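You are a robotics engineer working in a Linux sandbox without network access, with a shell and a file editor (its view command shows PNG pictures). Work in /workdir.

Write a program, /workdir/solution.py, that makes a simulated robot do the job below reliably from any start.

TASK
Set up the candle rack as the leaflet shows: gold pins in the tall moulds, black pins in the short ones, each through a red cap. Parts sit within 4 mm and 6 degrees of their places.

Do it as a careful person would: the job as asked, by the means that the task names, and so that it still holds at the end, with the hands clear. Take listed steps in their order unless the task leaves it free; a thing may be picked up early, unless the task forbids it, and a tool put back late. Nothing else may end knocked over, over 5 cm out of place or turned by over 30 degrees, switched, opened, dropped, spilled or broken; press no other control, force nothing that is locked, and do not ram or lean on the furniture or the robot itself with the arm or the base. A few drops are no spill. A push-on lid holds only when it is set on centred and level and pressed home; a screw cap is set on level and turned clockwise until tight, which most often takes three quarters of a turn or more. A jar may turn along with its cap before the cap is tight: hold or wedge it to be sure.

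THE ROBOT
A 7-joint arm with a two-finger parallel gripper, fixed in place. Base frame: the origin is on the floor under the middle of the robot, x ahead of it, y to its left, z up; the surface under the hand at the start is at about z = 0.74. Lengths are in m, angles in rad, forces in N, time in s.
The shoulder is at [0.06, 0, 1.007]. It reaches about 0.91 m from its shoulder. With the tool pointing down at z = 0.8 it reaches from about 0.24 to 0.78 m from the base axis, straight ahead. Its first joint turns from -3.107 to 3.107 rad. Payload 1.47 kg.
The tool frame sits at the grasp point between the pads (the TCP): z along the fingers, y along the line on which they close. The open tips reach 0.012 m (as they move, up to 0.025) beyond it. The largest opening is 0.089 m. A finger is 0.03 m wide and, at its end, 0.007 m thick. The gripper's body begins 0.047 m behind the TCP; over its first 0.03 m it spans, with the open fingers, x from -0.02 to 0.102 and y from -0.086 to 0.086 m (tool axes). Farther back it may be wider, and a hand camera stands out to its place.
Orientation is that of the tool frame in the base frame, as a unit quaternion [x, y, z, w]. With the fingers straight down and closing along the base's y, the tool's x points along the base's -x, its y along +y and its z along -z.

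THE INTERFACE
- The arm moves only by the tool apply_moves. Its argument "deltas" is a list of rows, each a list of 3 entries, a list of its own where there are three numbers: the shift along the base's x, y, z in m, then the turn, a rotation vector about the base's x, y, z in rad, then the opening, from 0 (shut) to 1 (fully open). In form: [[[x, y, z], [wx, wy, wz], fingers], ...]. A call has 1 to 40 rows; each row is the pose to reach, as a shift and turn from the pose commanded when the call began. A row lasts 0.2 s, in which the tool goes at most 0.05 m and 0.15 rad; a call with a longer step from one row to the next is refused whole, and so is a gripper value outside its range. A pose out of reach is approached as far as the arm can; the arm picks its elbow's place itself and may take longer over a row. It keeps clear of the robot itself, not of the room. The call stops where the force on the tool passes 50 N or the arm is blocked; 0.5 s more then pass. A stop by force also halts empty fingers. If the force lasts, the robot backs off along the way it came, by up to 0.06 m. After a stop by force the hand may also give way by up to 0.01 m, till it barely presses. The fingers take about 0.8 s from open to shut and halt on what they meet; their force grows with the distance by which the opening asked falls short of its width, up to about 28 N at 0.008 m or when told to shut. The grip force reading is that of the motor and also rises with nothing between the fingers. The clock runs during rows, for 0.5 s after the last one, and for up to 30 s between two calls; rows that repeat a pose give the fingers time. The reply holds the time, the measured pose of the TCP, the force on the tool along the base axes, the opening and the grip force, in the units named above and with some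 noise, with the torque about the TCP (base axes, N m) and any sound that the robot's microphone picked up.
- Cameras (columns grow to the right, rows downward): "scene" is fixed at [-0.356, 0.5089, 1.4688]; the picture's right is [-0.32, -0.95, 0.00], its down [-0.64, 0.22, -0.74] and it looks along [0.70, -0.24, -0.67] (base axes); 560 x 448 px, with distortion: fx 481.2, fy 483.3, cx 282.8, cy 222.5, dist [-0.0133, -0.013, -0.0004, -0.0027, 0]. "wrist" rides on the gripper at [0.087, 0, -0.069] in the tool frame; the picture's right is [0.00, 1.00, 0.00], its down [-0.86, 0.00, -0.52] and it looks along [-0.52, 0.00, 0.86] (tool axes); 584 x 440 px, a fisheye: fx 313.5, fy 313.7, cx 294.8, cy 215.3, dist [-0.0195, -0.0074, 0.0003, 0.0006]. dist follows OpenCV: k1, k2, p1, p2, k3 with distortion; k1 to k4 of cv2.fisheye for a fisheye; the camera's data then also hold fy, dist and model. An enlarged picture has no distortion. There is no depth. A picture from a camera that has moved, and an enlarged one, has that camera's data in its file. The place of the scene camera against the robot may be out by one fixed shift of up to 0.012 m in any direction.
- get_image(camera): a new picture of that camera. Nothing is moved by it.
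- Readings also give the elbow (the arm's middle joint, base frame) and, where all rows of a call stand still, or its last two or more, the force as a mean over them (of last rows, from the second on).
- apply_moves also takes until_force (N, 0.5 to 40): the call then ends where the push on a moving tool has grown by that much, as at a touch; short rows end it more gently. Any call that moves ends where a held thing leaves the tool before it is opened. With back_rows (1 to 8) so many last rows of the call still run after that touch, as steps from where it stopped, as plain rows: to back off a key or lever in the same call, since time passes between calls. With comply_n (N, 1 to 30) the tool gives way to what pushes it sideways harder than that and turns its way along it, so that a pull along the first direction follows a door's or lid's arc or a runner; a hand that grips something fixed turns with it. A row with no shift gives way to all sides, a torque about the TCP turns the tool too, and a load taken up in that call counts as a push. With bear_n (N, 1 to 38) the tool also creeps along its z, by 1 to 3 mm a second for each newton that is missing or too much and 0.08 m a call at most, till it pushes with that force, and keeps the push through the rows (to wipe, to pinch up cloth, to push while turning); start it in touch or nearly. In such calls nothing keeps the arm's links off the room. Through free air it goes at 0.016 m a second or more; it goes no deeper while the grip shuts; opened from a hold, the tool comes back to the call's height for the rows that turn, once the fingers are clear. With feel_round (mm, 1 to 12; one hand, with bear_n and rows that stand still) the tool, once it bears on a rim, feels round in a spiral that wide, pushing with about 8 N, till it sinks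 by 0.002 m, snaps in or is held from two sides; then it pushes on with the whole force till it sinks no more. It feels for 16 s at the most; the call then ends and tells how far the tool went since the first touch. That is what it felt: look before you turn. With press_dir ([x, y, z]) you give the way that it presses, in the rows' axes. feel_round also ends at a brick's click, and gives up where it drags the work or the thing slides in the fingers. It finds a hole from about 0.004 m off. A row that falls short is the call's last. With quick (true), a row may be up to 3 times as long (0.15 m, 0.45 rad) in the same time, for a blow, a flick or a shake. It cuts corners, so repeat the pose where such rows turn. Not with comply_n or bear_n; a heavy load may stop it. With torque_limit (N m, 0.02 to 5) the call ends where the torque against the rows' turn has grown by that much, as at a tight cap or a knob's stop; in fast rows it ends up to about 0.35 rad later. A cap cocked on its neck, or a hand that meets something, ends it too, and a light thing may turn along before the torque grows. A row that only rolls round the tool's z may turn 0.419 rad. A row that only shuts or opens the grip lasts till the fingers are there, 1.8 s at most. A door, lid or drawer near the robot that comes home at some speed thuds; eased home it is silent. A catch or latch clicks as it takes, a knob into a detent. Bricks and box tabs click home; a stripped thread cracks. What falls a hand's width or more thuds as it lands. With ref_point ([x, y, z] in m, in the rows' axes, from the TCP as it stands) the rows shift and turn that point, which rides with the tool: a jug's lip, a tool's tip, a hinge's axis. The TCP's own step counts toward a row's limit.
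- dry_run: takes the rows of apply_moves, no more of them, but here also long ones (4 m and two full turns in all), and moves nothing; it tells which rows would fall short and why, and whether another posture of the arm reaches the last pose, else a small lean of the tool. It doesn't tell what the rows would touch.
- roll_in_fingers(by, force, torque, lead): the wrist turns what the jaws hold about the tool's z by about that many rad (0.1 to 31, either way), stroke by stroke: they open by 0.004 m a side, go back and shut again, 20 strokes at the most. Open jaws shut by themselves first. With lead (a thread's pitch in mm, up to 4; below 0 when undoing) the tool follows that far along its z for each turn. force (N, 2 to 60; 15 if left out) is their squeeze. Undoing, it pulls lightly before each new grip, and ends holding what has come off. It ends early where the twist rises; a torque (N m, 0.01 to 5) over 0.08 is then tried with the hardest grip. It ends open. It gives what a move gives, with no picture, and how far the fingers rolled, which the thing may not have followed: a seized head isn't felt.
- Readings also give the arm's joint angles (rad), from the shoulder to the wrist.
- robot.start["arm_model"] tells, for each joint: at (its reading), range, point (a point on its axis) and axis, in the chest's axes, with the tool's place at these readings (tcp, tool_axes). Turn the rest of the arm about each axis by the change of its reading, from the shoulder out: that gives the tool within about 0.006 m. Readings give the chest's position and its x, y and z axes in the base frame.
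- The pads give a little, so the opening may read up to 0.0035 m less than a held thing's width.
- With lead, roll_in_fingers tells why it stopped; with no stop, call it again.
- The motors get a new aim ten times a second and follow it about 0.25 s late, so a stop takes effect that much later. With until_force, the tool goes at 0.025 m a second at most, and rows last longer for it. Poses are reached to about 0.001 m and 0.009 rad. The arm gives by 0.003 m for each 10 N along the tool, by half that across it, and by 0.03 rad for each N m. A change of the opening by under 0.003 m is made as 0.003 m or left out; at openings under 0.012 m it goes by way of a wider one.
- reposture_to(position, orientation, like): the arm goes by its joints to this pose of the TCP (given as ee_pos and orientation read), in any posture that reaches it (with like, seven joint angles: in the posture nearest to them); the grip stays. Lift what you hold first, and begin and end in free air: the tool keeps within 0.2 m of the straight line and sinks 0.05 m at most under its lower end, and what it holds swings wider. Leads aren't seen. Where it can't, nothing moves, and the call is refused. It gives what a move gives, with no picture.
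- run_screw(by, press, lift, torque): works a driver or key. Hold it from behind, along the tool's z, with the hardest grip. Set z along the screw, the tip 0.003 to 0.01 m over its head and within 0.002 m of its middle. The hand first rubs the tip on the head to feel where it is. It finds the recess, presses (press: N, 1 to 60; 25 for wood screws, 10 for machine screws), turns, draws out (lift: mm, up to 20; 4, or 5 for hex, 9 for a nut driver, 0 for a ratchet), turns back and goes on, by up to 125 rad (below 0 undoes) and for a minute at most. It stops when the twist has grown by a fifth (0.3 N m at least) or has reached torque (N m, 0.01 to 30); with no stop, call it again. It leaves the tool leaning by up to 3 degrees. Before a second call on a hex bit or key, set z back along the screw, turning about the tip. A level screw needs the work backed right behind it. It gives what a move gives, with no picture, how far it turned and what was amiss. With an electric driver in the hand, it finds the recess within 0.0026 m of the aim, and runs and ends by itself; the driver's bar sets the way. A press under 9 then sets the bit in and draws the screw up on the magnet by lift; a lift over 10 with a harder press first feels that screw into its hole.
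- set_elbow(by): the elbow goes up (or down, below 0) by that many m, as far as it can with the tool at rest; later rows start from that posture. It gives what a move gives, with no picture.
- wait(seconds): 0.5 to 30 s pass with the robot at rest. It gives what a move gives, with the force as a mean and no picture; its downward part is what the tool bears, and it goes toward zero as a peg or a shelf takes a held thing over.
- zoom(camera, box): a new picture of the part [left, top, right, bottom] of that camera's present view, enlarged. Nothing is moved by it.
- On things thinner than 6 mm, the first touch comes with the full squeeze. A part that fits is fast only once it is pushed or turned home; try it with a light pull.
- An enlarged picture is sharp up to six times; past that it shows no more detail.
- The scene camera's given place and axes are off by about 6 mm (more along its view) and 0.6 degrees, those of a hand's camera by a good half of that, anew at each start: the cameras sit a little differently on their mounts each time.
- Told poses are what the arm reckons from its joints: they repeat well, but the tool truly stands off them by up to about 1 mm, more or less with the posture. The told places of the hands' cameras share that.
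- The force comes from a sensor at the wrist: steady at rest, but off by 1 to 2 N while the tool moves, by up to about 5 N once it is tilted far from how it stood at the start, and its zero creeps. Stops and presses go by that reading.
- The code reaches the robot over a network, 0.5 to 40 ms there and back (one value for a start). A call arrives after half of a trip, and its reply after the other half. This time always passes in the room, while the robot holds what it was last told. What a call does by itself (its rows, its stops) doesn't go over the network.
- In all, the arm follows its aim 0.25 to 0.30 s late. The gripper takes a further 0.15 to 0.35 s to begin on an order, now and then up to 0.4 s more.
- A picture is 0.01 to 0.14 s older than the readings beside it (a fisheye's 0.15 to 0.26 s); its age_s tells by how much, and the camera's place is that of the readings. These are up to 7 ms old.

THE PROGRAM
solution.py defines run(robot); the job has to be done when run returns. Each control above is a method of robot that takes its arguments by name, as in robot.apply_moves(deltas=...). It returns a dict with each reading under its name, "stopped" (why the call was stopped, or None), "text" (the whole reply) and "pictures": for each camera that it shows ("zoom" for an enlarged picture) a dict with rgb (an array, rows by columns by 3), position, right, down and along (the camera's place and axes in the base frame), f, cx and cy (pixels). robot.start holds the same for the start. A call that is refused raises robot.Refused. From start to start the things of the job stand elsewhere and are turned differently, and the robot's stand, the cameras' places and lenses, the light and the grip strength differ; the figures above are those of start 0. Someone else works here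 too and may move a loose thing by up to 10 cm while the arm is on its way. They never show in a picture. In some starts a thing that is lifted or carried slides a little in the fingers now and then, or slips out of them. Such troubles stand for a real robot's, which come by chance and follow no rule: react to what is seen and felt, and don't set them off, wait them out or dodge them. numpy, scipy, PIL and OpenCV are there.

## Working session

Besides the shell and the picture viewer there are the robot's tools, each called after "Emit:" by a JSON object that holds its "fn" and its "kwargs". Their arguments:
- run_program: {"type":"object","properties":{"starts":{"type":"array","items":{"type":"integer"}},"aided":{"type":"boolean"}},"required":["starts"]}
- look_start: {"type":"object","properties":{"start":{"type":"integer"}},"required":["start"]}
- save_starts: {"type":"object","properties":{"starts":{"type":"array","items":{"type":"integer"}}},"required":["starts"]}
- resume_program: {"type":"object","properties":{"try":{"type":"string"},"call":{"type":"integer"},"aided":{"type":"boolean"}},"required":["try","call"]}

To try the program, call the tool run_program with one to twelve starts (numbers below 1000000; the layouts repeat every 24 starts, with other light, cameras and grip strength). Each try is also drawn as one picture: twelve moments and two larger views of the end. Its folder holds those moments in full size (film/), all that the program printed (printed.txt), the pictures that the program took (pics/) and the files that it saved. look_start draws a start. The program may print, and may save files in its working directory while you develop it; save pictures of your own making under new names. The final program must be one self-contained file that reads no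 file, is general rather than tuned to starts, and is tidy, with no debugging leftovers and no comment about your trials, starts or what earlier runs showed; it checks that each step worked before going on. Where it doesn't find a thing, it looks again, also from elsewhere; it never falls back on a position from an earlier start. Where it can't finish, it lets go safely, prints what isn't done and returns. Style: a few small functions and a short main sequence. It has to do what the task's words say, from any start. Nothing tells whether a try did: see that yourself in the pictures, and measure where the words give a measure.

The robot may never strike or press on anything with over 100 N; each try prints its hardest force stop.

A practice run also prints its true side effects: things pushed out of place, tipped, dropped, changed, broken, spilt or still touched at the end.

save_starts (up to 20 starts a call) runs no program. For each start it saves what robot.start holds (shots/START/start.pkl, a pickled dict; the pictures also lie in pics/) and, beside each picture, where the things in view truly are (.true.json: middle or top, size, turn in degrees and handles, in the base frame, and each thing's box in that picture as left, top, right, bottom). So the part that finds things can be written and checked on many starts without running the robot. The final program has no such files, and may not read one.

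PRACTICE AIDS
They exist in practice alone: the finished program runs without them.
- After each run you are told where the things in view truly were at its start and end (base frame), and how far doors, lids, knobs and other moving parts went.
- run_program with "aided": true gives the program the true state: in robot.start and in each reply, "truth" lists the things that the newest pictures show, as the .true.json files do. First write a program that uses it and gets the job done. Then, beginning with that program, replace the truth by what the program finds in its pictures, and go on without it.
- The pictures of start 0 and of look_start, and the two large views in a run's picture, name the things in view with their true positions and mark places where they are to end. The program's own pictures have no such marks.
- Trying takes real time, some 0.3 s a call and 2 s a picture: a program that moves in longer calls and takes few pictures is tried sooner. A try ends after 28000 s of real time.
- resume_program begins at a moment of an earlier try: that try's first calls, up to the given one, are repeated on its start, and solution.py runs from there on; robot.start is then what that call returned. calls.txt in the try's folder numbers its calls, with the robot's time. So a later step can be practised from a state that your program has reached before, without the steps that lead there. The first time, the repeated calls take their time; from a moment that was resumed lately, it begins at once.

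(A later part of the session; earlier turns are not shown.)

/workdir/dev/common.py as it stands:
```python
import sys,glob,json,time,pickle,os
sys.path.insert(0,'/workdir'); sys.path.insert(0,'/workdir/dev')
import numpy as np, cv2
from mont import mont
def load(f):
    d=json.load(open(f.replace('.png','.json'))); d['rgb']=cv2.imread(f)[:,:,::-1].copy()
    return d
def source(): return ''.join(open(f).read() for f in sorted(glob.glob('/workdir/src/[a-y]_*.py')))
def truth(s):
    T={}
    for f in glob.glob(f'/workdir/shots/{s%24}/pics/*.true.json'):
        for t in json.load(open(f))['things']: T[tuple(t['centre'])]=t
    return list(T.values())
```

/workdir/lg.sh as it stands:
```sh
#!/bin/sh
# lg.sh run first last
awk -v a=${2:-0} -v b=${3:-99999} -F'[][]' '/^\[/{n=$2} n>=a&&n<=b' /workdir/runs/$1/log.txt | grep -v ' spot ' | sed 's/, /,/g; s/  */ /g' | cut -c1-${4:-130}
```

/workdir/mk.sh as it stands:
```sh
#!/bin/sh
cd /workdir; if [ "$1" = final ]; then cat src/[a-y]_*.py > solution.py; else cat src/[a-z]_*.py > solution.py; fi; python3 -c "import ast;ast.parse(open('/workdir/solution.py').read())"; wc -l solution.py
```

Emit:
{"fn": "run_program", "kwargs": {"starts": [12,13,14,15,16,17,18,19,20,21,22,23]}}

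```text
start 12: the program ran to its end; ended at 1000 s after 394 calls; force stops 0; side effects: none; picture: runs/028_start12/film.png
truly, at the start (base frame, m): candle rack middle [0.516, 0.332, 0.775], turned -45.0 degrees; hole plate middle [0.399, 0.203, 0.758], turned -49.0 degrees; tall candle mould middle [0.217, 0.31, 0.795], turned 152.0 degrees; long wick pin middle [0.936, 0.06, 0.805], turned 121.0 degrees; centring cap middle [0.447, 0.568, 0.746], turned -167.0 degrees; tall candle mould middle [0.359, 0.5, 0.795], turned 116.0 degrees; long wick pin middle [0.669, -0.104, 0.805], turned 97.0 degrees; centring cap middle [0.303, 0.391, 0.746], turned 45.0 degrees; tall candle mould middle [0.121, 0.4, 0.795], turned 127.0 degrees; long wick pin middle [0.822, 0.017, 0.805], turned -175.0 degrees; centring cap middle [0.133, 0.562, 0.746], turned -32.0 degrees; short candle mould middle [0.301, 0.545, 0.776], turned 70.0 degrees; short wick pin middle [0.703, 0.238, 0.786], turned -38.0 degrees; centring cap middle [0.607, 0.121, 0.746], turned 163.0 degrees; short candle mould middle [0.261, 0.456, 0.776], turned 55.0 degrees; short wick pin middle [0.603, -0.047, 0.786], turned 147.0 degrees
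truly, at the end (base frame, m): candle rack middle [0.516, 0.332, 0.775], turned -45.0 degrees; hole plate middle [0.516, 0.332, 0.799], turned -45.0 degrees; tall candle mould middle [0.491, 0.411, 0.82], turned 137.0 degrees; long wick pin middle [0.596, 0.306, 0.834], turned 150.0 degrees; centring cap middle [0.543, 0.254, 0.834], turned 118.0 degrees; tall candle mould middle [0.596, 0.306, 0.82], turned 57.0 degrees; long wick pin middle [0.491, 0.411, 0.834], turned 157.0 degrees; centring cap middle [0.491, 0.411, 0.872], turned 0.0 degrees; tall candle mould middle [0.543, 0.358, 0.82], turned 53.0 degrees; long wick pin middle [0.544, 0.359, 0.834], turned -143.0 degrees; centring cap middle [0.437, 0.358, 0.834], turned -107.0 degrees; short candle mould middle [0.491, 0.306, 0.801], turned 41.0 degrees; short wick pin middle [0.492, 0.307, 0.815], turned -22.0 degrees; centring cap middle [0.595, 0.306, 0.872], turned 133.0 degrees; short candle mould middle [0.438, 0.358, 0.801], turned 40.0 degrees; centring cap middle [0.491, 0.306, 0.834], turned -95.0 degrees

start 13: the program ran to its end; ended at 1102 s after 455 calls; force stops 0; side effects: none; picture: runs/028_start13/film.png
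truly, at the start (base frame, m): candle rack middle [0.651, 0.282, 0.775], turned -46.0 degrees; hole plate middle [0.5, 0.153, 0.758], turned -48.0 degrees; tall candle mould middle [0.392, 0.419, 0.795], turned -90.0 degrees; long wick pin middle [0.899, -0.051, 0.805], turned 20.0 degrees; centring cap middle [0.333, 0.298, 0.746], turned 34.0 degrees; tall candle mould middle [0.296, 0.401, 0.795], turned 61.0 degrees; long wick pin middle [0.751, 0.067, 0.805], turned 127.0 degrees; centring cap middle [0.272, 0.229, 0.746], turned 25.0 degrees; tall candle mould middle [0.556, 0.441, 0.795], turned 8.0 degrees; long wick pin middle [0.634, 0.042, 0.805], turned -58.0 degrees; centring cap middle [0.355, 0.533, 0.746], turned 13.0 degrees; short candle mould middle [0.141, 0.407, 0.776], turned 119.0 degrees; short wick pin middle [0.785, -0.12, 0.786], turned -100.0 degrees; centring cap middle [0.597, -0.106, 0.746], turned 103.0 degrees; short candle mould middle [0.237, 0.348, 0.776], turned 97.0 degrees; short wick pin middle [0.834, 0.205, 0.786], turned 166.0 degrees
truly, at the end (base frame, m): candle rack middle [0.651, 0.282, 0.775], turned -46.0 degrees; hole plate middle [0.651, 0.282, 0.799], turned -46.0 degrees; tall candle mould middle [0.678, 0.308, 0.82], turned -136.0 degrees; long wick pin middle [0.728, 0.254, 0.834], turned 33.0 degrees; centring cap middle [0.679, 0.308, 0.872], turned -27.0 degrees; tall candle mould middle [0.628, 0.362, 0.82], turned 29.0 degrees; long wick pin middle [0.678, 0.309, 0.834], turned 156.0 degrees; centring cap middle [0.628, 0.363, 0.872], turned -22.0 degrees; tall candle mould middle [0.728, 0.254, 0.82], turned -23.0 degrees; long wick pin middle [0.628, 0.363, 0.834], turned -30.0 degrees; centring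 cap middle [0.574, 0.31, 0.834], turned -34.0 degrees; short candle mould middle [0.625, 0.257, 0.801], turned 72.0 degrees; short wick pin middle [0.626, 0.258, 0.815], turned -56.0 degrees; centring cap middle [0.729, 0.254, 0.872], turned 117.0 degrees; short candle mould middle [0.574, 0.311, 0.801], turned 65.0 degrees; short wick pin middle [0.676, 0.203, 0.815], turned 163.0 degrees
the short mould is not where it was

start 14: the program ran to its end; ended at 980 s after 403 calls; force stops 0; side effects: none; picture: runs/028_start14/film.png
truly, at the start (base frame, m): candle rack middle [0.544, 0.252, 0.775], turned -50.0 degrees; hole plate middle [0.416, 0.108, 0.758], turned -42.0 degrees; tall candle mould middle [0.231, 0.586, 0.795], turned 45.0 degrees; long wick pin middle [0.733, 0.044, 0.805], turned 14.0 degrees; centring cap middle [0.337, 0.602, 0.746], turned -40.0 degrees; tall candle mould middle [0.279, 0.235, 0.795], turned 55.0 degrees; long wick pin middle [0.709, 0.156, 0.805], turned -17.0 degrees; centring cap middle [0.499, 0.47, 0.746], turned 55.0 degrees; tall candle mould middle [0.162, 0.35, 0.795], turned 107.0 degrees; long wick pin middle [0.671, 0.019, 0.805], turned 136.0 degrees; centring cap middle [0.133, 0.433, 0.746], turned -120.0 degrees; short candle mould middle [0.21, 0.465, 0.776], turned 142.0 degrees; short wick pin middle [0.636, -0.054, 0.786], turned -65.0 degrees; centring cap middle [0.758, -0.148, 0.746], turned 147.0 degrees; short candle mould middle [0.597, 0.383, 0.776], turned 77.0 degrees; short wick pin middle [0.804, -0.09, 0.786], turned 88.0 degrees
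truly, at the end (base frame, m): candle rack middle [0.544, 0.252, 0.775], turned -50.0 degrees; hole plate middle [0.545, 0.252, 0.799], turned -50.0 degrees; tall candle mould middle [0.622, 0.217, 0.82], turned -36.0 degrees; long wick pin middle [0.623, 0.217, 0.834], turned 39.0 degrees; centring cap middle [0.47, 0.286, 0.834], turned -91.0 degrees; tall candle mould middle [0.526, 0.332, 0.82], turned 50.0 degrees; long wick pin middle [0.575, 0.275, 0.834], turned -7.0 degrees; centring cap middle [0.622, 0.217, 0.872], turned -10.0 degrees; tall candle mould middle [0.574, 0.275, 0.82], turned 27.0 degrees; long wick pin middle [0.525, 0.332, 0.834], turned 175.0 degrees; centring cap middle [0.526, 0.331, 0.872], turned 160.0 degrees; short candle mould middle [0.471, 0.286, 0.801], turned 107.0 degrees; short wick pin middle [0.519, 0.228, 0.815], turned -40.0 degrees; centring cap middle [0.518, 0.229, 0.834], turned 157.0 degrees; short candle mould middle [0.564, 0.171, 0.801], turned 102.0 degrees; short wick pin middle [0.564, 0.171, 0.815], turned 112.0 degrees

start 15: the program ran to its end; ended at 1010 s after 412 calls; force stops 0; side effects: none; picture: runs/028_start15/film.png
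truly, at the start (base frame, m): candle rack middle [0.464, 0.324, 0.775], turned -43.0 degrees; hole plate middle [0.29, 0.223, 0.758], turned -48.0 degrees; tall candle mould middle [0.335, 0.627, 0.795], turned 35.0 degrees; long wick pin middle [0.618, 0.383, 0.805], turned 117.0 degrees; centring cap middle [0.156, 0.362, 0.746], turned -145.0 degrees; tall candle mould middle [0.442, 0.525, 0.795], turned -159.0 degrees; long wick pin middle [0.444, 0.037, 0.805], turned -58.0 degrees; centring cap middle [0.269, 0.726, 0.746], turned 68.0 degrees; tall candle mould middle [0.224, 0.517, 0.795], turned -37.0 degrees; long wick pin middle [0.68, 0.111, 0.805], turned 77.0 degrees; centring cap middle [0.051, 0.389, 0.746], turned -29.0 degrees; short candle mould middle [0.053, 0.58, 0.776], turned 109.0 degrees; short wick pin middle [0.743, 0.082, 0.786], turned -139.0 degrees; centring cap middle [0.547, -0.033, 0.746], turned 112.0 degrees; short candle mould middle [0.096, 0.464, 0.776], turned 98.0 degrees; short wick pin middle [0.658, 0.327, 0.786], turned -83.0 degrees
truly, at the end (base frame, m): candle rack middle [0.464, 0.324, 0.775], turned -43.0 degrees; hole plate middle [0.464, 0.324, 0.799], turned 137.0 degrees; tall candle mould middle [0.544, 0.3, 0.82], turned -23.0 degrees; long wick pin middle [0.544, 0.3, 0.834], turned 119.0 degrees; centring cap middle [0.436, 0.402, 0.872], turned -127.0 degrees; tall candle mould middle [0.489, 0.35, 0.82], turned 143.0 degrees; long wick pin middle [0.437, 0.402, 0.834], turned -11.0 degrees; centring cap middle [0.493, 0.247, 0.834], turned -5.0 degrees; tall candle mould middle [0.436, 0.402, 0.82], turned -69.0 degrees; long wick pin middle [0.49, 0.35, 0.834], turned 93.0 degrees; centring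 cap middle [0.489, 0.351, 0.872], turned -132.0 degrees; short candle mould middle [0.439, 0.297, 0.801], turned 51.0 degrees; short wick pin middle [0.494, 0.247, 0.815], turned -109.0 degrees; centring cap middle [0.544, 0.3, 0.872], turned 99.0 degrees; short candle mould middle [0.385, 0.348, 0.801], turned 55.0 degrees; short wick pin middle [0.439, 0.298, 0.815], turned -85.0 degrees
the black pin slipped out of the fingers

start 16: the program ran to its end; ended at 1328 s after 493 calls; force stops 0; side effects: none; picture: runs/028_start16/film.png
truly, at the start (base frame, m): candle rack middle [0.548, 0.072, 0.775], turned 70.0 degrees; hole plate middle [0.321, 0.143, 0.758], turned -97.0 degrees; tall candle mould middle [0.476, 0.532, 0.795], turned 99.0 degrees; long wick pin middle [0.531, -0.169, 0.805], turned -155.0 degrees; centring cap middle [0.292, 0.458, 0.746], turned -120.0 degrees; tall candle mould middle [0.519, 0.333, 0.795], turned -147.0 degrees; long wick pin middle [0.602, -0.122, 0.805], turned -75.0 degrees; centring cap middle [0.596, 0.346, 0.746], turned 89.0 degrees; tall candle mould middle [0.416, 0.323, 0.795], turned 22.0 degrees; long wick pin middle [0.654, -0.216, 0.805], turned 21.0 degrees; centring cap middle [0.6, 0.453, 0.746], turned 46.0 degrees; short candle mould middle [0.366, 0.506, 0.776], turned 177.0 degrees; short wick pin middle [0.269, -0.208, 0.786], turned -88.0 degrees; centring cap middle [0.323, -0.069, 0.746], turned 172.0 degrees; short candle mould middle [0.342, 0.351, 0.776], turned 3.0 degrees; short wick pin middle [0.426, -0.239, 0.786], turned -143.0 degrees
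truly, at the end (base frame, m): candle rack middle [0.548, 0.072, 0.775], turned 70.0 degrees; hole plate middle [0.549, 0.072, 0.799], turned -110.0 degrees; tall candle mould middle [0.558, -0.01, 0.82], turned 80.0 degrees; long wick pin middle [0.558, -0.01, 0.834], turned 49.0 degrees; centring cap middle [0.585, 0.06, 0.872], turned -140.0 degrees; tall candle mould middle [0.585, 0.06, 0.82], turned -143.0 degrees; long wick pin middle [0.611, 0.129, 0.834], turned -50.0 degrees; centring cap middle [0.541, 0.156, 0.834], turned 68.0 degrees; tall candle mould middle [0.61, 0.129, 0.82], turned -13.0 degrees; long wick pin middle [0.585, 0.06, 0.834], turned 46.0 degrees; centring cap middle [0.49, 0.016, 0.834], turned -65.0 degrees; short candle mould middle [0.489, 0.015, 0.801], turned 112.0 degrees; centring cap middle [0.61, 0.129, 0.872], turned -139.0 degrees; short candle mould middle [0.541, 0.155, 0.801], turned -17.0 degrees; short wick pin middle [0.49, 0.015, 0.815], turned -118.0 degrees; centring cap middle [0.515, 0.085, 0.834], turned -30.0 degrees
the tall mould slipped out of the fingers
the gold pin slipped out of the fingers
the cap slipped out of the fingers

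start 17: the program ran to its end; ended at 982 s after 410 calls; force stops 0; side effects: none; picture: runs/028_start17/film.png
truly, at the start (base frame, m): candle rack middle [0.557, 0.121, 0.775], turned -88.0 degrees; hole plate middle [0.372, 0.164, 0.758], turned -91.0 degrees; tall candle mould middle [0.531, 0.388, 0.795], turned -143.0 degrees; long wick pin middle [0.678, 0.057, 0.805], turned 165.0 degrees; centring cap middle [0.515, 0.495, 0.746], turned -60.0 degrees; tall candle mould middle [0.623, 0.508, 0.795], turned -68.0 degrees; long wick pin middle [0.463, -0.268, 0.805], turned -160.0 degrees; centring cap middle [0.366, 0.442, 0.746], turned 71.0 degrees; tall candle mould middle [0.644, 0.306, 0.795], turned 30.0 degrees; long wick pin middle [0.528, -0.328, 0.805], turned 44.0 degrees; centring cap middle [0.448, 0.372, 0.746], turned -108.0 degrees; short candle mould middle [0.641, 0.412, 0.776], turned 107.0 degrees; short wick pin middle [0.691, -0.052, 0.786], turned 46.0 degrees; centring cap middle [0.474, -0.1, 0.746], turned -5.0 degrees; short candle mould middle [0.354, 0.337, 0.776], turned 16.0 degrees; short wick pin middle [0.36, -0.234, 0.786], turned -9.0 degrees
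truly, at the end (base frame, m): candle rack middle [0.557, 0.121, 0.775], turned -88.0 degrees; hole plate middle [0.558, 0.121, 0.799], turned -88.0 degrees; tall candle mould middle [0.593, 0.196, 0.82], turned -172.0 degrees; long wick pin middle [0.598, 0.05, 0.834], turned 166.0 degrees; centring cap middle [0.523, 0.046, 0.834], turned -148.0 degrees; tall candle mould middle [0.598, 0.049, 0.82], turned -67.0 degrees; long wick pin middle [0.593, 0.195, 0.834], turned -112.0 degrees; centring cap middle [0.521, 0.12, 0.834], turned 57.0 degrees; tall candle mould middle [0.595, 0.122, 0.82], turned 47.0 degrees; long wick pin middle [0.596, 0.122, 0.834], turned 91.0 degrees; centring cap middle [0.521, 0.194, 0.834], turned -121.0 degrees; short candle mould middle [0.521, 0.12, 0.801], turned 95.0 degrees; short wick pin middle [0.524, 0.046, 0.815], turned 62.0 degrees; centring cap middle [0.595, 0.122, 0.872], turned 116.0 degrees; short candle mould middle [0.52, 0.195, 0.801], turned -12.0 degrees; short wick pin middle [0.521, 0.12, 0.815], turned 52.0 degrees
the black pin slipped out of the fingers

start 18: the program ran to its end; ended at 1209 s after 457 calls; force stops 0; side effects: none; picture: runs/028_start18/film.png
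truly, at the start (base frame, m): candle rack middle [0.61, 0.044, 0.775], turned -86.0 degrees; hole plate middle [0.382, 0.029, 0.758], turned -87.0 degrees; tall candle mould middle [0.618, 0.341, 0.795], turned 10.0 degrees; long wick pin middle [0.634, -0.292, 0.805], turned -11.0 degrees; centring cap middle [0.409, 0.347, 0.746], turned -172.0 degrees; tall candle mould middle [0.486, 0.541, 0.795], turned 118.0 degrees; long wick pin middle [0.528, -0.235, 0.805], turned 93.0 degrees; centring cap middle [0.401, 0.226, 0.746], turned -52.0 degrees; tall candle mould middle [0.501, 0.231, 0.795], turned -145.0 degrees; long wick pin middle [0.613, -0.357, 0.805], turned 78.0 degrees; centring cap middle [0.38, 0.463, 0.746], turned -140.0 degrees; short candle mould middle [0.495, 0.416, 0.776], turned 157.0 degrees; short wick pin middle [0.687, -0.226, 0.786], turned -47.0 degrees; centring cap middle [0.339, -0.211, 0.746], turned 15.0 degrees; short candle mould middle [0.666, 0.262, 0.776], turned 46.0 degrees; short wick pin middle [0.345, -0.398, 0.786], turned 169.0 degrees
truly, at the end (base frame, m): candle rack middle [0.61, 0.044, 0.775], turned -86.0 degrees; hole plate middle [0.61, 0.044, 0.799], turned -86.0 degrees; tall candle mould middle [0.647, 0.047, 0.82], turned -60.0 degrees; long wick pin middle [0.646, 0.047, 0.834], turned 23.0 degrees; centring cap middle [0.568, 0.115, 0.834], turned 178.0 degrees; tall candle mould middle [0.653, -0.028, 0.82], turned 33.0 degrees; long wick pin middle [0.641, 0.119, 0.834], turned 127.0 degrees; centring cap middle [0.646, 0.047, 0.872], turned -14.0 degrees; tall candle mould middle [0.641, 0.119, 0.82], turned -170.0 degrees; long wick pin middle [0.653, -0.028, 0.834], turned 111.0 degrees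; centring cap middle [0.58, -0.033, 0.834], turned 119.0 degrees; short candle mould middle [0.569, 0.115, 0.801], turned 131.0 degrees; short wick pin middle [0.574, 0.041, 0.815], turned -27.0 degrees; centring cap middle [0.64, 0.12, 0.872], turned 90.0 degrees; short candle mould middle [0.573, 0.041, 0.801], turned 20.0 degrees; short wick pin middle [0.58, -0.033, 0.815], turned -90.0 degrees
the black pin slipped out of the fingers

start 19: the program ran to its end; ended at 1077 s after 447 calls; force stops 1, the hardest at 50 N; side effects: none; picture: runs/028_start19/film.png
truly, at the start (base frame, m): candle rack middle [0.542, -0.191, 0.775], turned -106.0 degrees; hole plate middle [0.334, -0.117, 0.758], turned -98.0 degrees; tall candle mould middle [0.445, 0.123, 0.795], turned -82.0 degrees; long wick pin middle [0.546, -0.503, 0.805], turned 23.0 degrees; centring cap middle [0.628, 0.016, 0.746], turned 123.0 degrees; tall candle mould middle [0.459, 0.231, 0.795], turned -49.0 degrees; long wick pin middle [0.699, -0.551, 0.805], turned 122.0 degrees; centring cap middle [0.581, 0.158, 0.746], turned -110.0 degrees; tall candle mould middle [0.34, 0.105, 0.795], turned 89.0 degrees; long wick pin middle [0.468, -0.524, 0.805], turned -67.0 degrees; centring cap middle [0.346, 0.301, 0.746], turned -136.0 degrees; short candle mould middle [0.541, 0.064, 0.776], turned -58.0 degrees; short wick pin middle [0.358, -0.295, 0.786], turned -166.0 degrees; centring cap middle [0.467, -0.387, 0.746], turned 154.0 degrees; short candle mould middle [0.269, 0.217, 0.776], turned -85.0 degrees; short wick pin middle [0.347, -0.524, 0.786], turned 84.0 degrees
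truly, at the end (base frame, m): candle rack middle [0.542, -0.191, 0.775], turned -106.0 degrees; hole plate middle [0.542, -0.191, 0.799], turned -106.0 degrees; tall candle mould middle [0.577, -0.203, 0.82], turned -159.0 degrees; long wick pin middle [0.578, -0.203, 0.834], turned 52.0 degrees; centring cap middle [0.526, -0.109, 0.834], turned 107.0 degrees; tall candle mould middle [0.556, -0.273, 0.82], turned -141.0 degrees; long wick pin middle [0.556, -0.273, 0.834], turned -179.0 degrees; centring cap middle [0.578, -0.203, 0.872], turned 173.0 degrees; tall candle mould middle [0.598, -0.131, 0.82], turned 58.0 degrees; long wick pin middle [0.598, -0.131, 0.834], turned -38.0 degrees; centring cap middle [0.598, -0.131, 0.872], turned -153.0 degrees; short candle mould middle [0.505, -0.181, 0.801], turned -89.0 degrees; centring cap middle [0.556, -0.273, 0.872], turned 137.0 degrees; short candle mould middle [0.526, -0.11, 0.801], turned -146.0 degrees; short wick pin middle [0.506, -0.181, 0.815], turned 127.0 degrees; centring cap middle [0.486, -0.252, 0.834], turned -175.0 degrees
stopped in row 1: the force on the tool passed its limit at 50 N (the readings are from after the stop); the commanded pose is now the measured one

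start 20: the program ran to its end; ended at 971 s after 397 calls; force stops 0; side effects: none; picture: runs/028_start20/film.png
truly, at the start (base frame, m): candle rack middle [0.559, -0.14, 0.775], turned 109.0 degrees; hole plate middle [0.339, -0.1, 0.758], turned -91.0 degrees; tall candle mould middle [0.622, 0.162, 0.795], turned 149.0 degrees; long wick pin middle [0.593, -0.323, 0.805], turned -108.0 degrees; centring cap middle [0.338, 0.118, 0.746], turned -72.0 degrees; tall candle mould middle [0.504, 0.059, 0.795], turned -124.0 degrees; long wick pin middle [0.659, -0.343, 0.805], turned -66.0 degrees; centring cap middle [0.535, 0.228, 0.746], turned -153.0 degrees; tall candle mould middle [0.665, 0.272, 0.795], turned -173.0 degrees; long wick pin middle [0.329, -0.554, 0.805], turned -165.0 degrees; centring cap middle [0.306, 0.351, 0.746], turned 160.0 degrees; short candle mould middle [0.429, 0.086, 0.776], turned -87.0 degrees; short wick pin middle [0.643, -0.414, 0.786], turned 138.0 degrees; centring cap middle [0.375, -0.3, 0.746], turned 102.0 degrees; short candle mould middle [0.429, 0.256, 0.776], turned 29.0 degrees; short wick pin middle [0.444, -0.369, 0.786], turned 21.0 degrees
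truly, at the end (base frame, m): candle rack middle [0.559, -0.14, 0.775], turned 109.0 degrees; hole plate middle [0.56, -0.14, 0.799], turned -71.0 degrees; tall candle mould middle [0.595, -0.129, 0.82], turned 108.0 degrees; long wick pin middle [0.596, -0.128, 0.834], turned -89.0 degrees; centring cap middle [0.571, -0.058, 0.872], turned -128.0 degrees; tall candle mould middle [0.571, -0.058, 0.82], turned -150.0 degrees; long wick pin middle [0.619, -0.2, 0.834], turned -62.0 degrees; centring cap middle [0.526, -0.153, 0.834], turned 151.0 degrees; tall candle mould middle [0.619, -0.199, 0.82], turned 131.0 degrees; long wick pin middle [0.571, -0.058, 0.834], turned -117.0 degrees; centring cap middle [0.596, -0.129, 0.872], turned 70.0 degrees; short candle mould middle [0.526, -0.153, 0.801], turned -113.0 degrees; short wick pin middle [0.551, -0.223, 0.815], turned 141.0 degrees; centring cap middle [0.619, -0.199, 0.872], turned 106.0 degrees; short candle mould middle [0.55, -0.223, 0.801], turned -32.0 degrees; short wick pin middle [0.526, -0.153, 0.815], turned 55.0 degrees
the cap slipped out of the fingers

start 21: the program ran to its end; ended at 934 s after 380 calls; force stops 0; side effects: none; picture: runs/028_start21/film.png
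truly, at the start (base frame, m): candle rack middle [0.515, 0.0, 0.775], turned -90.0 degrees; hole plate middle [0.318, -0.02, 0.758], turned -84.0 degrees; tall candle mould middle [0.591, 0.47, 0.795], turned -58.0 degrees; long wick pin middle [0.532, -0.298, 0.805], turned -171.0 degrees; centring cap middle [0.289, 0.373, 0.746], turned -64.0 degrees; tall candle mould middle [0.384, 0.307, 0.795], turned 164.0 degrees; long wick pin middle [0.406, -0.348, 0.805], turned -66.0 degrees; centring cap middle [0.342, 0.169, 0.746], turned 124.0 degrees; tall candle mould middle [0.573, 0.366, 0.795], turned -79.0 degrees; long wick pin middle [0.495, -0.2, 0.805], turned 81.0 degrees; centring cap middle [0.489, 0.351, 0.746], turned 164.0 degrees; short candle mould middle [0.43, 0.483, 0.776], turned -66.0 degrees; short wick pin middle [0.622, -0.438, 0.786], turned -3.0 degrees; centring cap middle [0.28, -0.388, 0.746], turned -154.0 degrees; short candle mould middle [0.636, 0.164, 0.776], turned 73.0 degrees; short wick pin middle [0.375, -0.449, 0.786], turned 22.0 degrees
truly, at the end (base frame, m): candle rack middle [0.515, 0.0, 0.775], turned -90.0 degrees; hole plate middle [0.515, 0.0, 0.799], turned -90.0 degrees; tall candle mould middle [0.552, -0.074, 0.82], turned -148.0 degrees; long wick pin middle [0.552, -0.074, 0.834], turned -156.0 degrees; centring cap middle [0.478, 0.074, 0.834], turned -109.0 degrees; tall candle mould middle [0.551, 0.073, 0.82], turned 134.0 degrees; long wick pin middle [0.553, -0.001, 0.834], turned -20.0 degrees; centring cap middle [0.553, 0.0, 0.872], turned 34.0 degrees; tall candle mould middle [0.552, -0.001, 0.82], turned -154.0 degrees; long wick pin middle [0.551, 0.073, 0.834], turned 126.0 degrees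; centring cap middle [0.478, -0.073, 0.834], turned 74.0 degrees; short candle mould middle [0.478, -0.074, 0.801], turned -126.0 degrees; short wick pin middle [0.479, -0.074, 0.815], turned 26.0 degrees; centring cap middle [0.478, 0.0, 0.834], turned -94.0 degrees; short candle mould middle [0.478, 0.0, 0.801], turned 58.0 degrees; short wick pin middle [0.479, 0.074, 0.815], turned 98.0 degrees

start 22: the program ran to its end; ended at 2996 s after 1279 calls; force stops 0; side effects: none; picture: runs/028_start22/film.png
truly, at the start (base frame, m): candle rack middle [0.5, 0.285, 0.775], turned -46.0 degrees; hole plate middle [0.358, 0.164, 0.758], turned -55.0 degrees; tall candle mould middle [0.265, 0.553, 0.795], turned 22.0 degrees; long wick pin middle [0.666, 0.195, 0.805], turned -139.0 degrees; centring cap middle [0.317, 0.498, 0.746], turned 40.0 degrees; tall candle mould middle [0.38, 0.699, 0.795], turned 54.0 degrees; long wick pin middle [0.732, 0.064, 0.805], turned -137.0 degrees; centring cap middle [0.238, 0.442, 0.746], turned 77.0 degrees; tall candle mould middle [0.395, 0.455, 0.795], turned -166.0 degrees; long wick pin middle [0.757, -0.155, 0.805], turned 75.0 degrees; centring cap middle [0.054, 0.449, 0.746], turned -68.0 degrees; short candle mould middle [0.34, 0.404, 0.776], turned -31.0 degrees; short wick pin middle [0.587, 0.114, 0.786], turned -34.0 degrees; centring cap middle [0.669, -0.065, 0.746], turned 45.0 degrees; short candle mould middle [0.127, 0.654, 0.776], turned -45.0 degrees; short wick pin middle [0.653, 0.035, 0.786], turned -8.0 degrees
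truly, at the end (base frame, m): candle rack middle [0.5, 0.285, 0.775], turned -46.0 degrees; hole plate middle [0.5, 0.286, 0.799], turned -46.0 degrees; tall candle mould middle [0.528, 0.312, 0.82], turned -57.0 degrees; long wick pin middle [0.477, 0.364, 0.834], turned -109.0 degrees; centring cap middle [0.317, 0.498, 0.746], turned 40.0 degrees; tall candle mould middle [0.579, 0.258, 0.82], turned -7.0 degrees; long wick pin middle [0.528, 0.313, 0.834], turned -72.0 degrees; centring cap middle [0.238, 0.442, 0.746], turned 77.0 degrees; tall candle mould middle [0.477, 0.364, 0.82], turned 178.0 degrees; long wick pin middle [0.21, 0.599, 0.805], turned 154.0 degrees; centring cap middle [0.054, 0.449, 0.746], turned -68.0 degrees; short candle mould middle [0.423, 0.314, 0.801], turned -47.0 degrees; short wick pin middle [0.587, 0.114, 0.786], turned -34.0 degrees; centring cap middle [0.669, -0.065, 0.746], turned 45.0 degrees; short candle mould middle [0.525, 0.206, 0.801], turned -106.0 degrees; short wick pin middle [0.653, 0.035, 0.786], turned -8.0 degrees
the gold pin slipped out of the fingers
the gold pin does not go in
the gold pin does not go in
the gold pin does not go in
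the gold pin does not go in
the gold pin slipped out of the fingers
the gold pin does not go in
the gold pin does not go in
the gold pin slipped out of the fingers
Stopped: a gold pin could not be put in.
Not in place: 2 x gold pin, 3 x black pin, 6 x cap

start 23: the program ran to its end; ended at 1036 s after 440 calls; force stops 0; side effects: none; picture: runs/028_start23/film.png
truly, at the start (base frame, m): candle rack middle [0.504, -0.046, 0.775], turned -94.0 degrees; hole plate middle [0.271, -0.044, 0.758], turned -90.0 degrees; tall candle mould middle [0.278, 0.146, 0.795], turned 96.0 degrees; long wick pin middle [0.333, -0.447, 0.805], turned -104.0 degrees; centring cap middle [0.315, 0.391, 0.746], turned -133.0 degrees; tall candle mould middle [0.518, 0.156, 0.795], turned 103.0 degrees; long wick pin middle [0.373, -0.314, 0.805], turned 31.0 degrees; centring cap middle [0.258, 0.301, 0.746], turned 164.0 degrees; tall candle mould middle [0.693, 0.321, 0.795], turned 99.0 degrees; long wick pin middle [0.243, -0.334, 0.805], turned 101.0 degrees; centring cap middle [0.505, 0.44, 0.746], turned 95.0 degrees; short candle mould middle [0.588, 0.386, 0.776], turned -50.0 degrees; short wick pin middle [0.288, -0.257, 0.786], turned -169.0 degrees; centring cap middle [0.257, -0.446, 0.746], turned 64.0 degrees; short candle mould middle [0.446, 0.329, 0.776], turned 114.0 degrees; short wick pin middle [0.422, -0.424, 0.786], turned 71.0 degrees
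truly, at the end (base frame, m): candle rack middle [0.504, -0.046, 0.775], turned -94.0 degrees; hole plate middle [0.504, -0.046, 0.799], turned -94.0 degrees; tall candle mould middle [0.547, 0.026, 0.82], turned 62.0 degrees; long wick pin middle [0.535, -0.122, 0.834], turned -62.0 degrees; centring cap middle [0.54, -0.049, 0.872], turned 118.0 degrees; tall candle mould middle [0.541, -0.05, 0.82], turned 38.0 degrees; long wick pin middle [0.541, -0.049, 0.834], turned 72.0 degrees; centring cap middle [0.547, 0.025, 0.872], turned 144.0 degrees; tall candle mould middle [0.535, -0.122, 0.82], turned 20.0 degrees; long wick pin middle [0.548, 0.026, 0.834], turned 157.0 degrees; centring cap middle [0.468, -0.043, 0.834], turned 47.0 degrees; short candle mould middle [0.463, -0.117, 0.801], turned -99.0 degrees; short wick pin middle [0.467, -0.044, 0.815], turned -128.0 degrees; centring cap middle [0.475, 0.031, 0.834], turned 152.0 degrees; short candle mould middle [0.468, -0.044, 0.801], turned 64.0 degrees; short wick pin middle [0.463, -0.117, 0.815], turned 98.0 degrees
the cap is not where it was
```

```bash
cd /workdir; cp solution.py old/final_028.py; cat runs/028_start19/printed.txt; ls runs/028_start19; ./mk.sh
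```

```text
stopped in row 1: the force on the tool passed its limit at 50 N (the readings are from after the stop); the commanded pose is now the measured one
calls.txt
film
film.png
pics
printed.txt
solution.py
1365 solution.py
```

View /workdir/runs/028_start22/film.png

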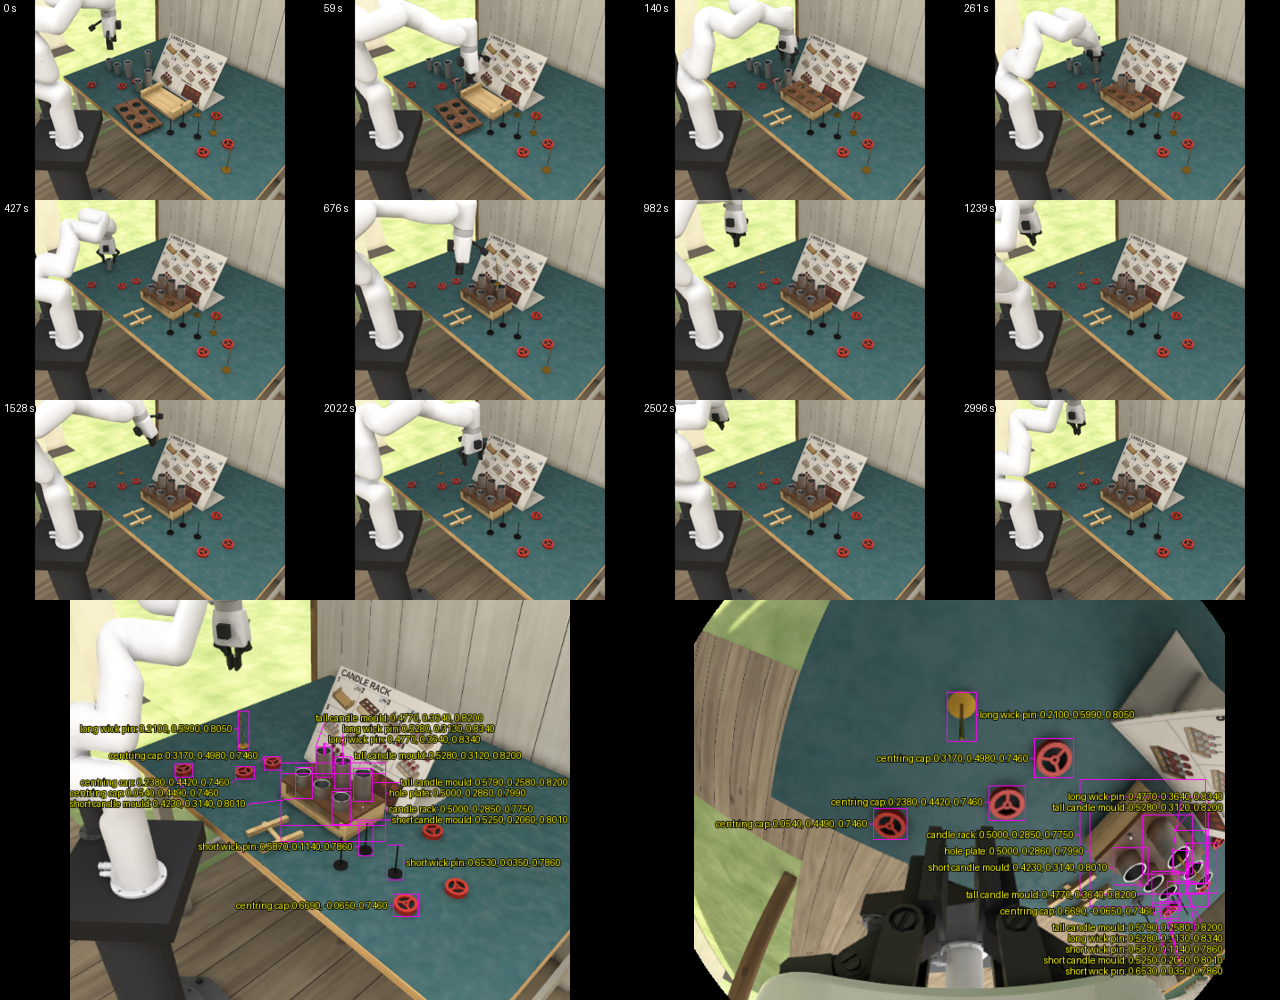

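Emit:
{"fn": "run_program", "kwargs": {"starts": [19,22]}}

```text
start 19: the program ran to its end; ended at 1059 s after 434 calls; force stops 0; side effects: none; picture: runs/029_start19/film.png
truly, at the start (base frame, m): candle rack middle [0.542, -0.191, 0.775], turned -106.0 degrees; hole plate middle [0.334, -0.117, 0.758], turned -98.0 degrees; tall candle mould middle [0.445, 0.123, 0.795], turned -82.0 degrees; long wick pin middle [0.546, -0.503, 0.805], turned 23.0 degrees; centring cap middle [0.628, 0.016, 0.746], turned 123.0 degrees; tall candle mould middle [0.459, 0.231, 0.795], turned -49.0 degrees; long wick pin middle [0.699, -0.551, 0.805], turned 122.0 degrees; centring cap middle [0.581, 0.158, 0.746], turned -110.0 degrees; tall candle mould middle [0.34, 0.105, 0.795], turned 89.0 degrees; long wick pin middle [0.468, -0.524, 0.805], turned -67.0 degrees; centring cap middle [0.346, 0.301, 0.746], turned -136.0 degrees; short candle mould middle [0.541, 0.064, 0.776], turned -58.0 degrees; short wick pin middle [0.358, -0.295, 0.786], turned -166.0 degrees; centring cap middle [0.467, -0.387, 0.746], turned 154.0 degrees; short candle mould middle [0.269, 0.217, 0.776], turned -85.0 degrees; short wick pin middle [0.347, -0.524, 0.786], turned 84.0 degrees
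truly, at the end (base frame, m): candle rack middle [0.542, -0.191, 0.775], turned -106.0 degrees; hole plate middle [0.542, -0.191, 0.799], turned -106.0 degrees; tall candle mould middle [0.578, -0.201, 0.82], turned -158.0 degrees; long wick pin middle [0.578, -0.202, 0.834], turned 52.0 degrees; centring cap middle [0.528, -0.109, 0.834], turned 107.0 degrees; tall candle mould middle [0.557, -0.273, 0.82], turned -141.0 degrees; long wick pin middle [0.558, -0.273, 0.834], turned -180.0 degrees; centring cap middle [0.578, -0.202, 0.872], turned 158.0 degrees; tall candle mould middle [0.6, -0.13, 0.82], turned 57.0 degrees; long wick pin middle [0.6, -0.13, 0.834], turned -39.0 degrees; centring cap middle [0.6, -0.13, 0.872], turned -171.0 degrees; short candle mould middle [0.507, -0.18, 0.801], turned -89.0 degrees; centring cap middle [0.557, -0.273, 0.872], turned 138.0 degrees; short candle mould middle [0.528, -0.109, 0.801], turned -146.0 degrees; short wick pin middle [0.508, -0.179, 0.815], turned 127.0 degrees; centring cap middle [0.487, -0.251, 0.834], turned -175.0 degrees
1 said; last ['[301] the fingers did not get the cap'] calls 434 real 559

start 22: the program ran to its end; ended at 952 s after 397 calls; force stops 0; side effects: none; picture: runs/029_start22/film.png
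truly, at the start (base frame, m): candle rack middle [0.5, 0.285, 0.775], turned -46.0 degrees; hole plate middle [0.358, 0.164, 0.758], turned -55.0 degrees; tall candle mould middle [0.265, 0.553, 0.795], turned 22.0 degrees; long wick pin middle [0.666, 0.195, 0.805], turned -139.0 degrees; centring cap middle [0.317, 0.498, 0.746], turned 40.0 degrees; tall candle mould middle [0.38, 0.699, 0.795], turned 54.0 degrees; long wick pin middle [0.732, 0.064, 0.805], turned -137.0 degrees; centring cap middle [0.238, 0.442, 0.746], turned 77.0 degrees; tall candle mould middle [0.395, 0.455, 0.795], turned -166.0 degrees; long wick pin middle [0.757, -0.155, 0.805], turned 75.0 degrees; centring cap middle [0.054, 0.449, 0.746], turned -68.0 degrees; short candle mould middle [0.34, 0.404, 0.776], turned -31.0 degrees; short wick pin middle [0.587, 0.114, 0.786], turned -34.0 degrees; centring cap middle [0.669, -0.065, 0.746], turned 45.0 degrees; short candle mould middle [0.127, 0.654, 0.776], turned -45.0 degrees; short wick pin middle [0.653, 0.035, 0.786], turned -8.0 degrees
truly, at the end (base frame, m): candle rack middle [0.5, 0.285, 0.775], turned -46.0 degrees; hole plate middle [0.5, 0.285, 0.799], turned -46.0 degrees; tall candle mould middle [0.528, 0.312, 0.82], turned -57.0 degrees; long wick pin middle [0.476, 0.365, 0.834], turned -108.0 degrees; centring cap middle [0.578, 0.258, 0.872], turned -36.0 degrees; tall candle mould middle [0.579, 0.258, 0.82], turned -26.0 degrees; long wick pin middle [0.528, 0.312, 0.834], turned -108.0 degrees; centring cap middle [0.528, 0.311, 0.872], turned -13.0 degrees; tall candle mould middle [0.476, 0.365, 0.82], turned 179.0 degrees; long wick pin middle [0.579, 0.259, 0.834], turned 119.0 degrees; centring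 cap middle [0.476, 0.365, 0.872], turned -159.0 degrees; short candle mould middle [0.422, 0.312, 0.801], turned -46.0 degrees; short wick pin middle [0.474, 0.259, 0.815], turned -20.0 degrees; centring cap middle [0.422, 0.312, 0.834], turned 60.0 degrees; short candle mould middle [0.526, 0.207, 0.801], turned -106.0 degrees; short wick pin middle [0.527, 0.207, 0.815], turned 22.0 degrees
0 said; last [] calls 397 real 521
```

```bash
cd /workdir; ./lg.sh 029_start19 288 304 170; echo; sed -n 290,325p runs/028_start19/calls.txt | tr '\n' ';'; echo; ls runs/028_start19/pics | grep png | tail -75 | head -40 | tr '\n' ' '; echo; cat dev/rec.py | head -50; cat dev/resume.py
```

```text
[288] bring 5 calls err [0.35,-0.11,0.16] [0.0,0.3,-0.1]
[289] lower 74.3 hit moved [0.9,0.0,-69.7] F [0.5,1.0,0.8] w 0.004
[292] fit is_seated black pin q0.69 d [0.1,0.5,-0.2] [0.0,0.0,0.0] at [487.1,-251.0,814.1]
[292] PICK cap at [346.3,301.6,746.3] r 0.416
[294] set_elbow [-0.03,-0.18,0.82,2.3,0.16,0.98,-0.1] -> [-0.03,-0.18,0.82,2.3,0.16,0.98,-0.1]
[297] set_elbow [0.0,0.19,0.78,2.44,-0.25,0.57,0.2] -> [0.0,0.19,0.78,2.44,-0.25,0.57,0.2]
[298] fit L_eye_part cap q0.83 m87 d [-0.3,0.4,-0.5] [0.0,0.0,0.0] at [346.8,301.7,745.7] rival cap m-1
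[299] bring 1 calls err [0.6,-0.38,0.63] [0.1,0.1,0.2]
[300] lower 13.9 free moved [0.3,-0.7,-13.0] F [0.4,1.1,0.5] w 0.066
[301] PRINT the fingers did not get the cap
[303] SURVEY

290 721.4 s zoom;291 723.2 s apply_moves;292 724.4 s apply_moves;293 725.6 s apply_moves;294 726.7 s apply_moves;295 727.9 s apply_moves;296 729.0 s apply_moves;297 736.8 s apply_moves;298 738.4 s apply_moves;299 740.5 s apply_moves;300 740.5 s zoom;301 748.9 s apply_moves;302 749.7 s set_elbow;303 749.7 s get_image;304 753.1 s apply_moves;305 753.9 s set_elbow;306 753.9 s zoom;307 756.0 s apply_moves;308 759.9 s apply_moves;309 761.4 s apply_moves;310 763.6 s apply_moves;311 765.7 s apply_moves;312 767.7 s apply_moves;313 772.5 s apply_moves;314 773.3 s set_elbow;315 773.3 s get_image;316 777.8 s apply_moves;317 777.8 s get_image;318 782.2 s apply_moves;319 782.3 s get_image;320 786.7 s apply_moves;321 786.7 s get_image;322 790.6 s apply_moves;323 790.6 s get_image;324 793.9 s apply_moves;325 794.7 s set_elbow;
207_wrist.png 208_zoom.png 213_zoom.png 215_wrist.png 218_zoom.png 223_wrist.png 224_zoom.png 230_zoom.png 232_wrist.png 234_zoom.png 240_wrist.png 241_zoom.png 251_zoom.png 253_wrist.png 256_zoom.png 268_wrist.png 271_zoom.png 277_wrist.png 278_zoom.png 286_zoom.png 288_wrist.png 290_zoom.png 296_wrist.png 297_zoom.png 302_zoom.png 304_wrist.png 306_zoom.png 312_wrist.png 313_zoom.png 323_zoom.png 326_wrist.png 328_zoom.png 333_wrist.png 334_zoom.png 345_zoom.png 348_wrist.png 351_zoom.png 360_wrist.png 362_wrist.png 365_wrist.png 
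from common import *
exec(source())
class Run:
    def __init__(s,name,mount=None):
        s.dir='/workdir/runs/'+name
        s.st,s.calls=pickle.load(open(s.dir+'/calls.pkl','rb'))
        files=[f for f in sorted(glob.glob(s.dir+'/pics/*.png'),key=lambda f:int(os.path.basename(f).split('_')[0])) if '/000_' not in f]
        k=0; s.pic={}
        for i,(n,kw,r) in enumerate(s.calls):
            if r.get('pictures'): s.pic[i+1]=files[k]; k+=1
        if mount is None:
            if os.path.exists(s.dir+'/mount.npy'): mount=np.load(s.dir+'/mount.npy')
            else:
                c=pickle.load(open('/workdir/dev/cal.pkl','rb'))[int(name.split('start')[1])]; mount=c[0] if isinstance(c,tuple) else c
        s.mount=mount
    def arm(s,n):
        while 'ee_pos' not in s.calls[n-1][2] or s.calls[n-1][0] in ('get_image','zoom'): n-=1
        r=s.calls[n-1][2]; T=pose(r['ee_pos']); T[:3,:3]=Rotation.from_quat(r['orientation']).as_matrix(); return T,r['width']
    def view(s,n):
        p=dict(list(s.calls[n-1][2]['pictures'].values())[0]); p['rgb']=cv2.imread(s.pic[n])[:,:,::-1].copy(); p['file']=s.pic[n]
        T,w=s.arm(n); return View(p,s.mount,[Thing('hand',T,hand_shape(max(w,0)))])
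    def views(s,a,b): return [s.view(n) for n in s.pic if a<=n<=b]
def overlay(things,v,others=(),label='',crop=None):
    im=v.picture['rgb'][:,:,::-1].copy(); z=1
    if crop:
        c=v.project(apply(things[0].T,things[0].shape.high[2]/2*UP)); z=3; o=np.clip(c-crop,0,np.array(im.shape[1::-1])-2*crop).astype(int)
        im=cv2.resize(im[o[1]:o[1]+2*crop,o[0]:o[0]+2*crop],None,fx=z,fy=z,interpolation=cv2.INTER_CUBIC)
    else: o=np.zeros(2)
    for thing in things:
        P,Tn=visible_edges(thing,v,others)
        if len(P)>2:
            W=apply(thing.T,P); uv=v.project(W); px,n,ok=v.edges_near(W,Tn@thing.T[:3,:3].T,0.5*MM); r=abs(((uv-px)*n).sum(1))
            for p,g in zip((uv-o+.5)*z-.5,ok&(r<1)): cv2.circle(im,(int(p[0]*16),int(p[1]*16)),18,(0,255,0) if g else (255,0,255),-1,cv2.LINE_AA,4)
    cv2.putText(im,label,(4,16),0,0.55,(0,255,255),1,cv2.LINE_AA); return im
def r1(a,n=1): return np.round(np.asarray(a,float),n).tolist()
# resume.py RUN CALL [held] : builds solution.py that goes on from that call of that run (state of the last PICK before it)
import sys,pickle,subprocess,numpy as np
run,n=sys.argv[1],int(sys.argv[2])
S=pickle.load(open(f'/workdir/runs/{run}/states.pkl','rb')); s=S[max(k for k in S if k<=n)]
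L=lambda a:np.asarray(a).tolist()
st=dict(table=float(s['table']),sector=L(s['sector']),mat=L(s['mat']),mount=L(np.load(f'/workdir/runs/{run}/mount.npy')),**{g:[(k,L(T)) for k,T in s[g]] for g in('fixed','built','loose')})
subprocess.run(['/workdir/mk.sh'])
open('/workdir/solution.py','a').write(f'''
_ST = {st!r}
def _run(robot):
    robot.start = dict(robot.start); robot.start['pictures'] = {{c: robot._r.get_image(camera=c)['pictures'][c] for c in ('wrist', 'scene')}}
    bench = Bench(Arm(robot)); bench.arm.mount[:] = _ST['mount']; bench.arm.opening = bench.arm.width; np.save('mount.npy', bench.arm.mount)
    bench.table, bench.sector, bench.mat = _ST['table'], _ST['sector'], np.float32(_ST['mat']); bench.centre = around(np.mean(bench.sector), .45, 0)
    for g in ('fixed', 'built', 'loose'): setattr(bench, g, [Thing(k, np.array(T)) for k, T in _ST[g]])
    done, real = list(bench.built[1:]), install; count = [{int(sys.argv[3]) if len(sys.argv)>3 else 99}]
    def skip(bench, *a):
        if done: return done.pop(0)
        if count[0] == 0: raise Trouble('enough')
        count[0] -= 1
        return real(bench, *a)
    globals()['install'] = skip
    try:
        bench.arm.rise(.05); bench.survey(); assemble(bench); bench.arm.rise(.1)
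    except Trouble as t: print('END', t)
''')
```

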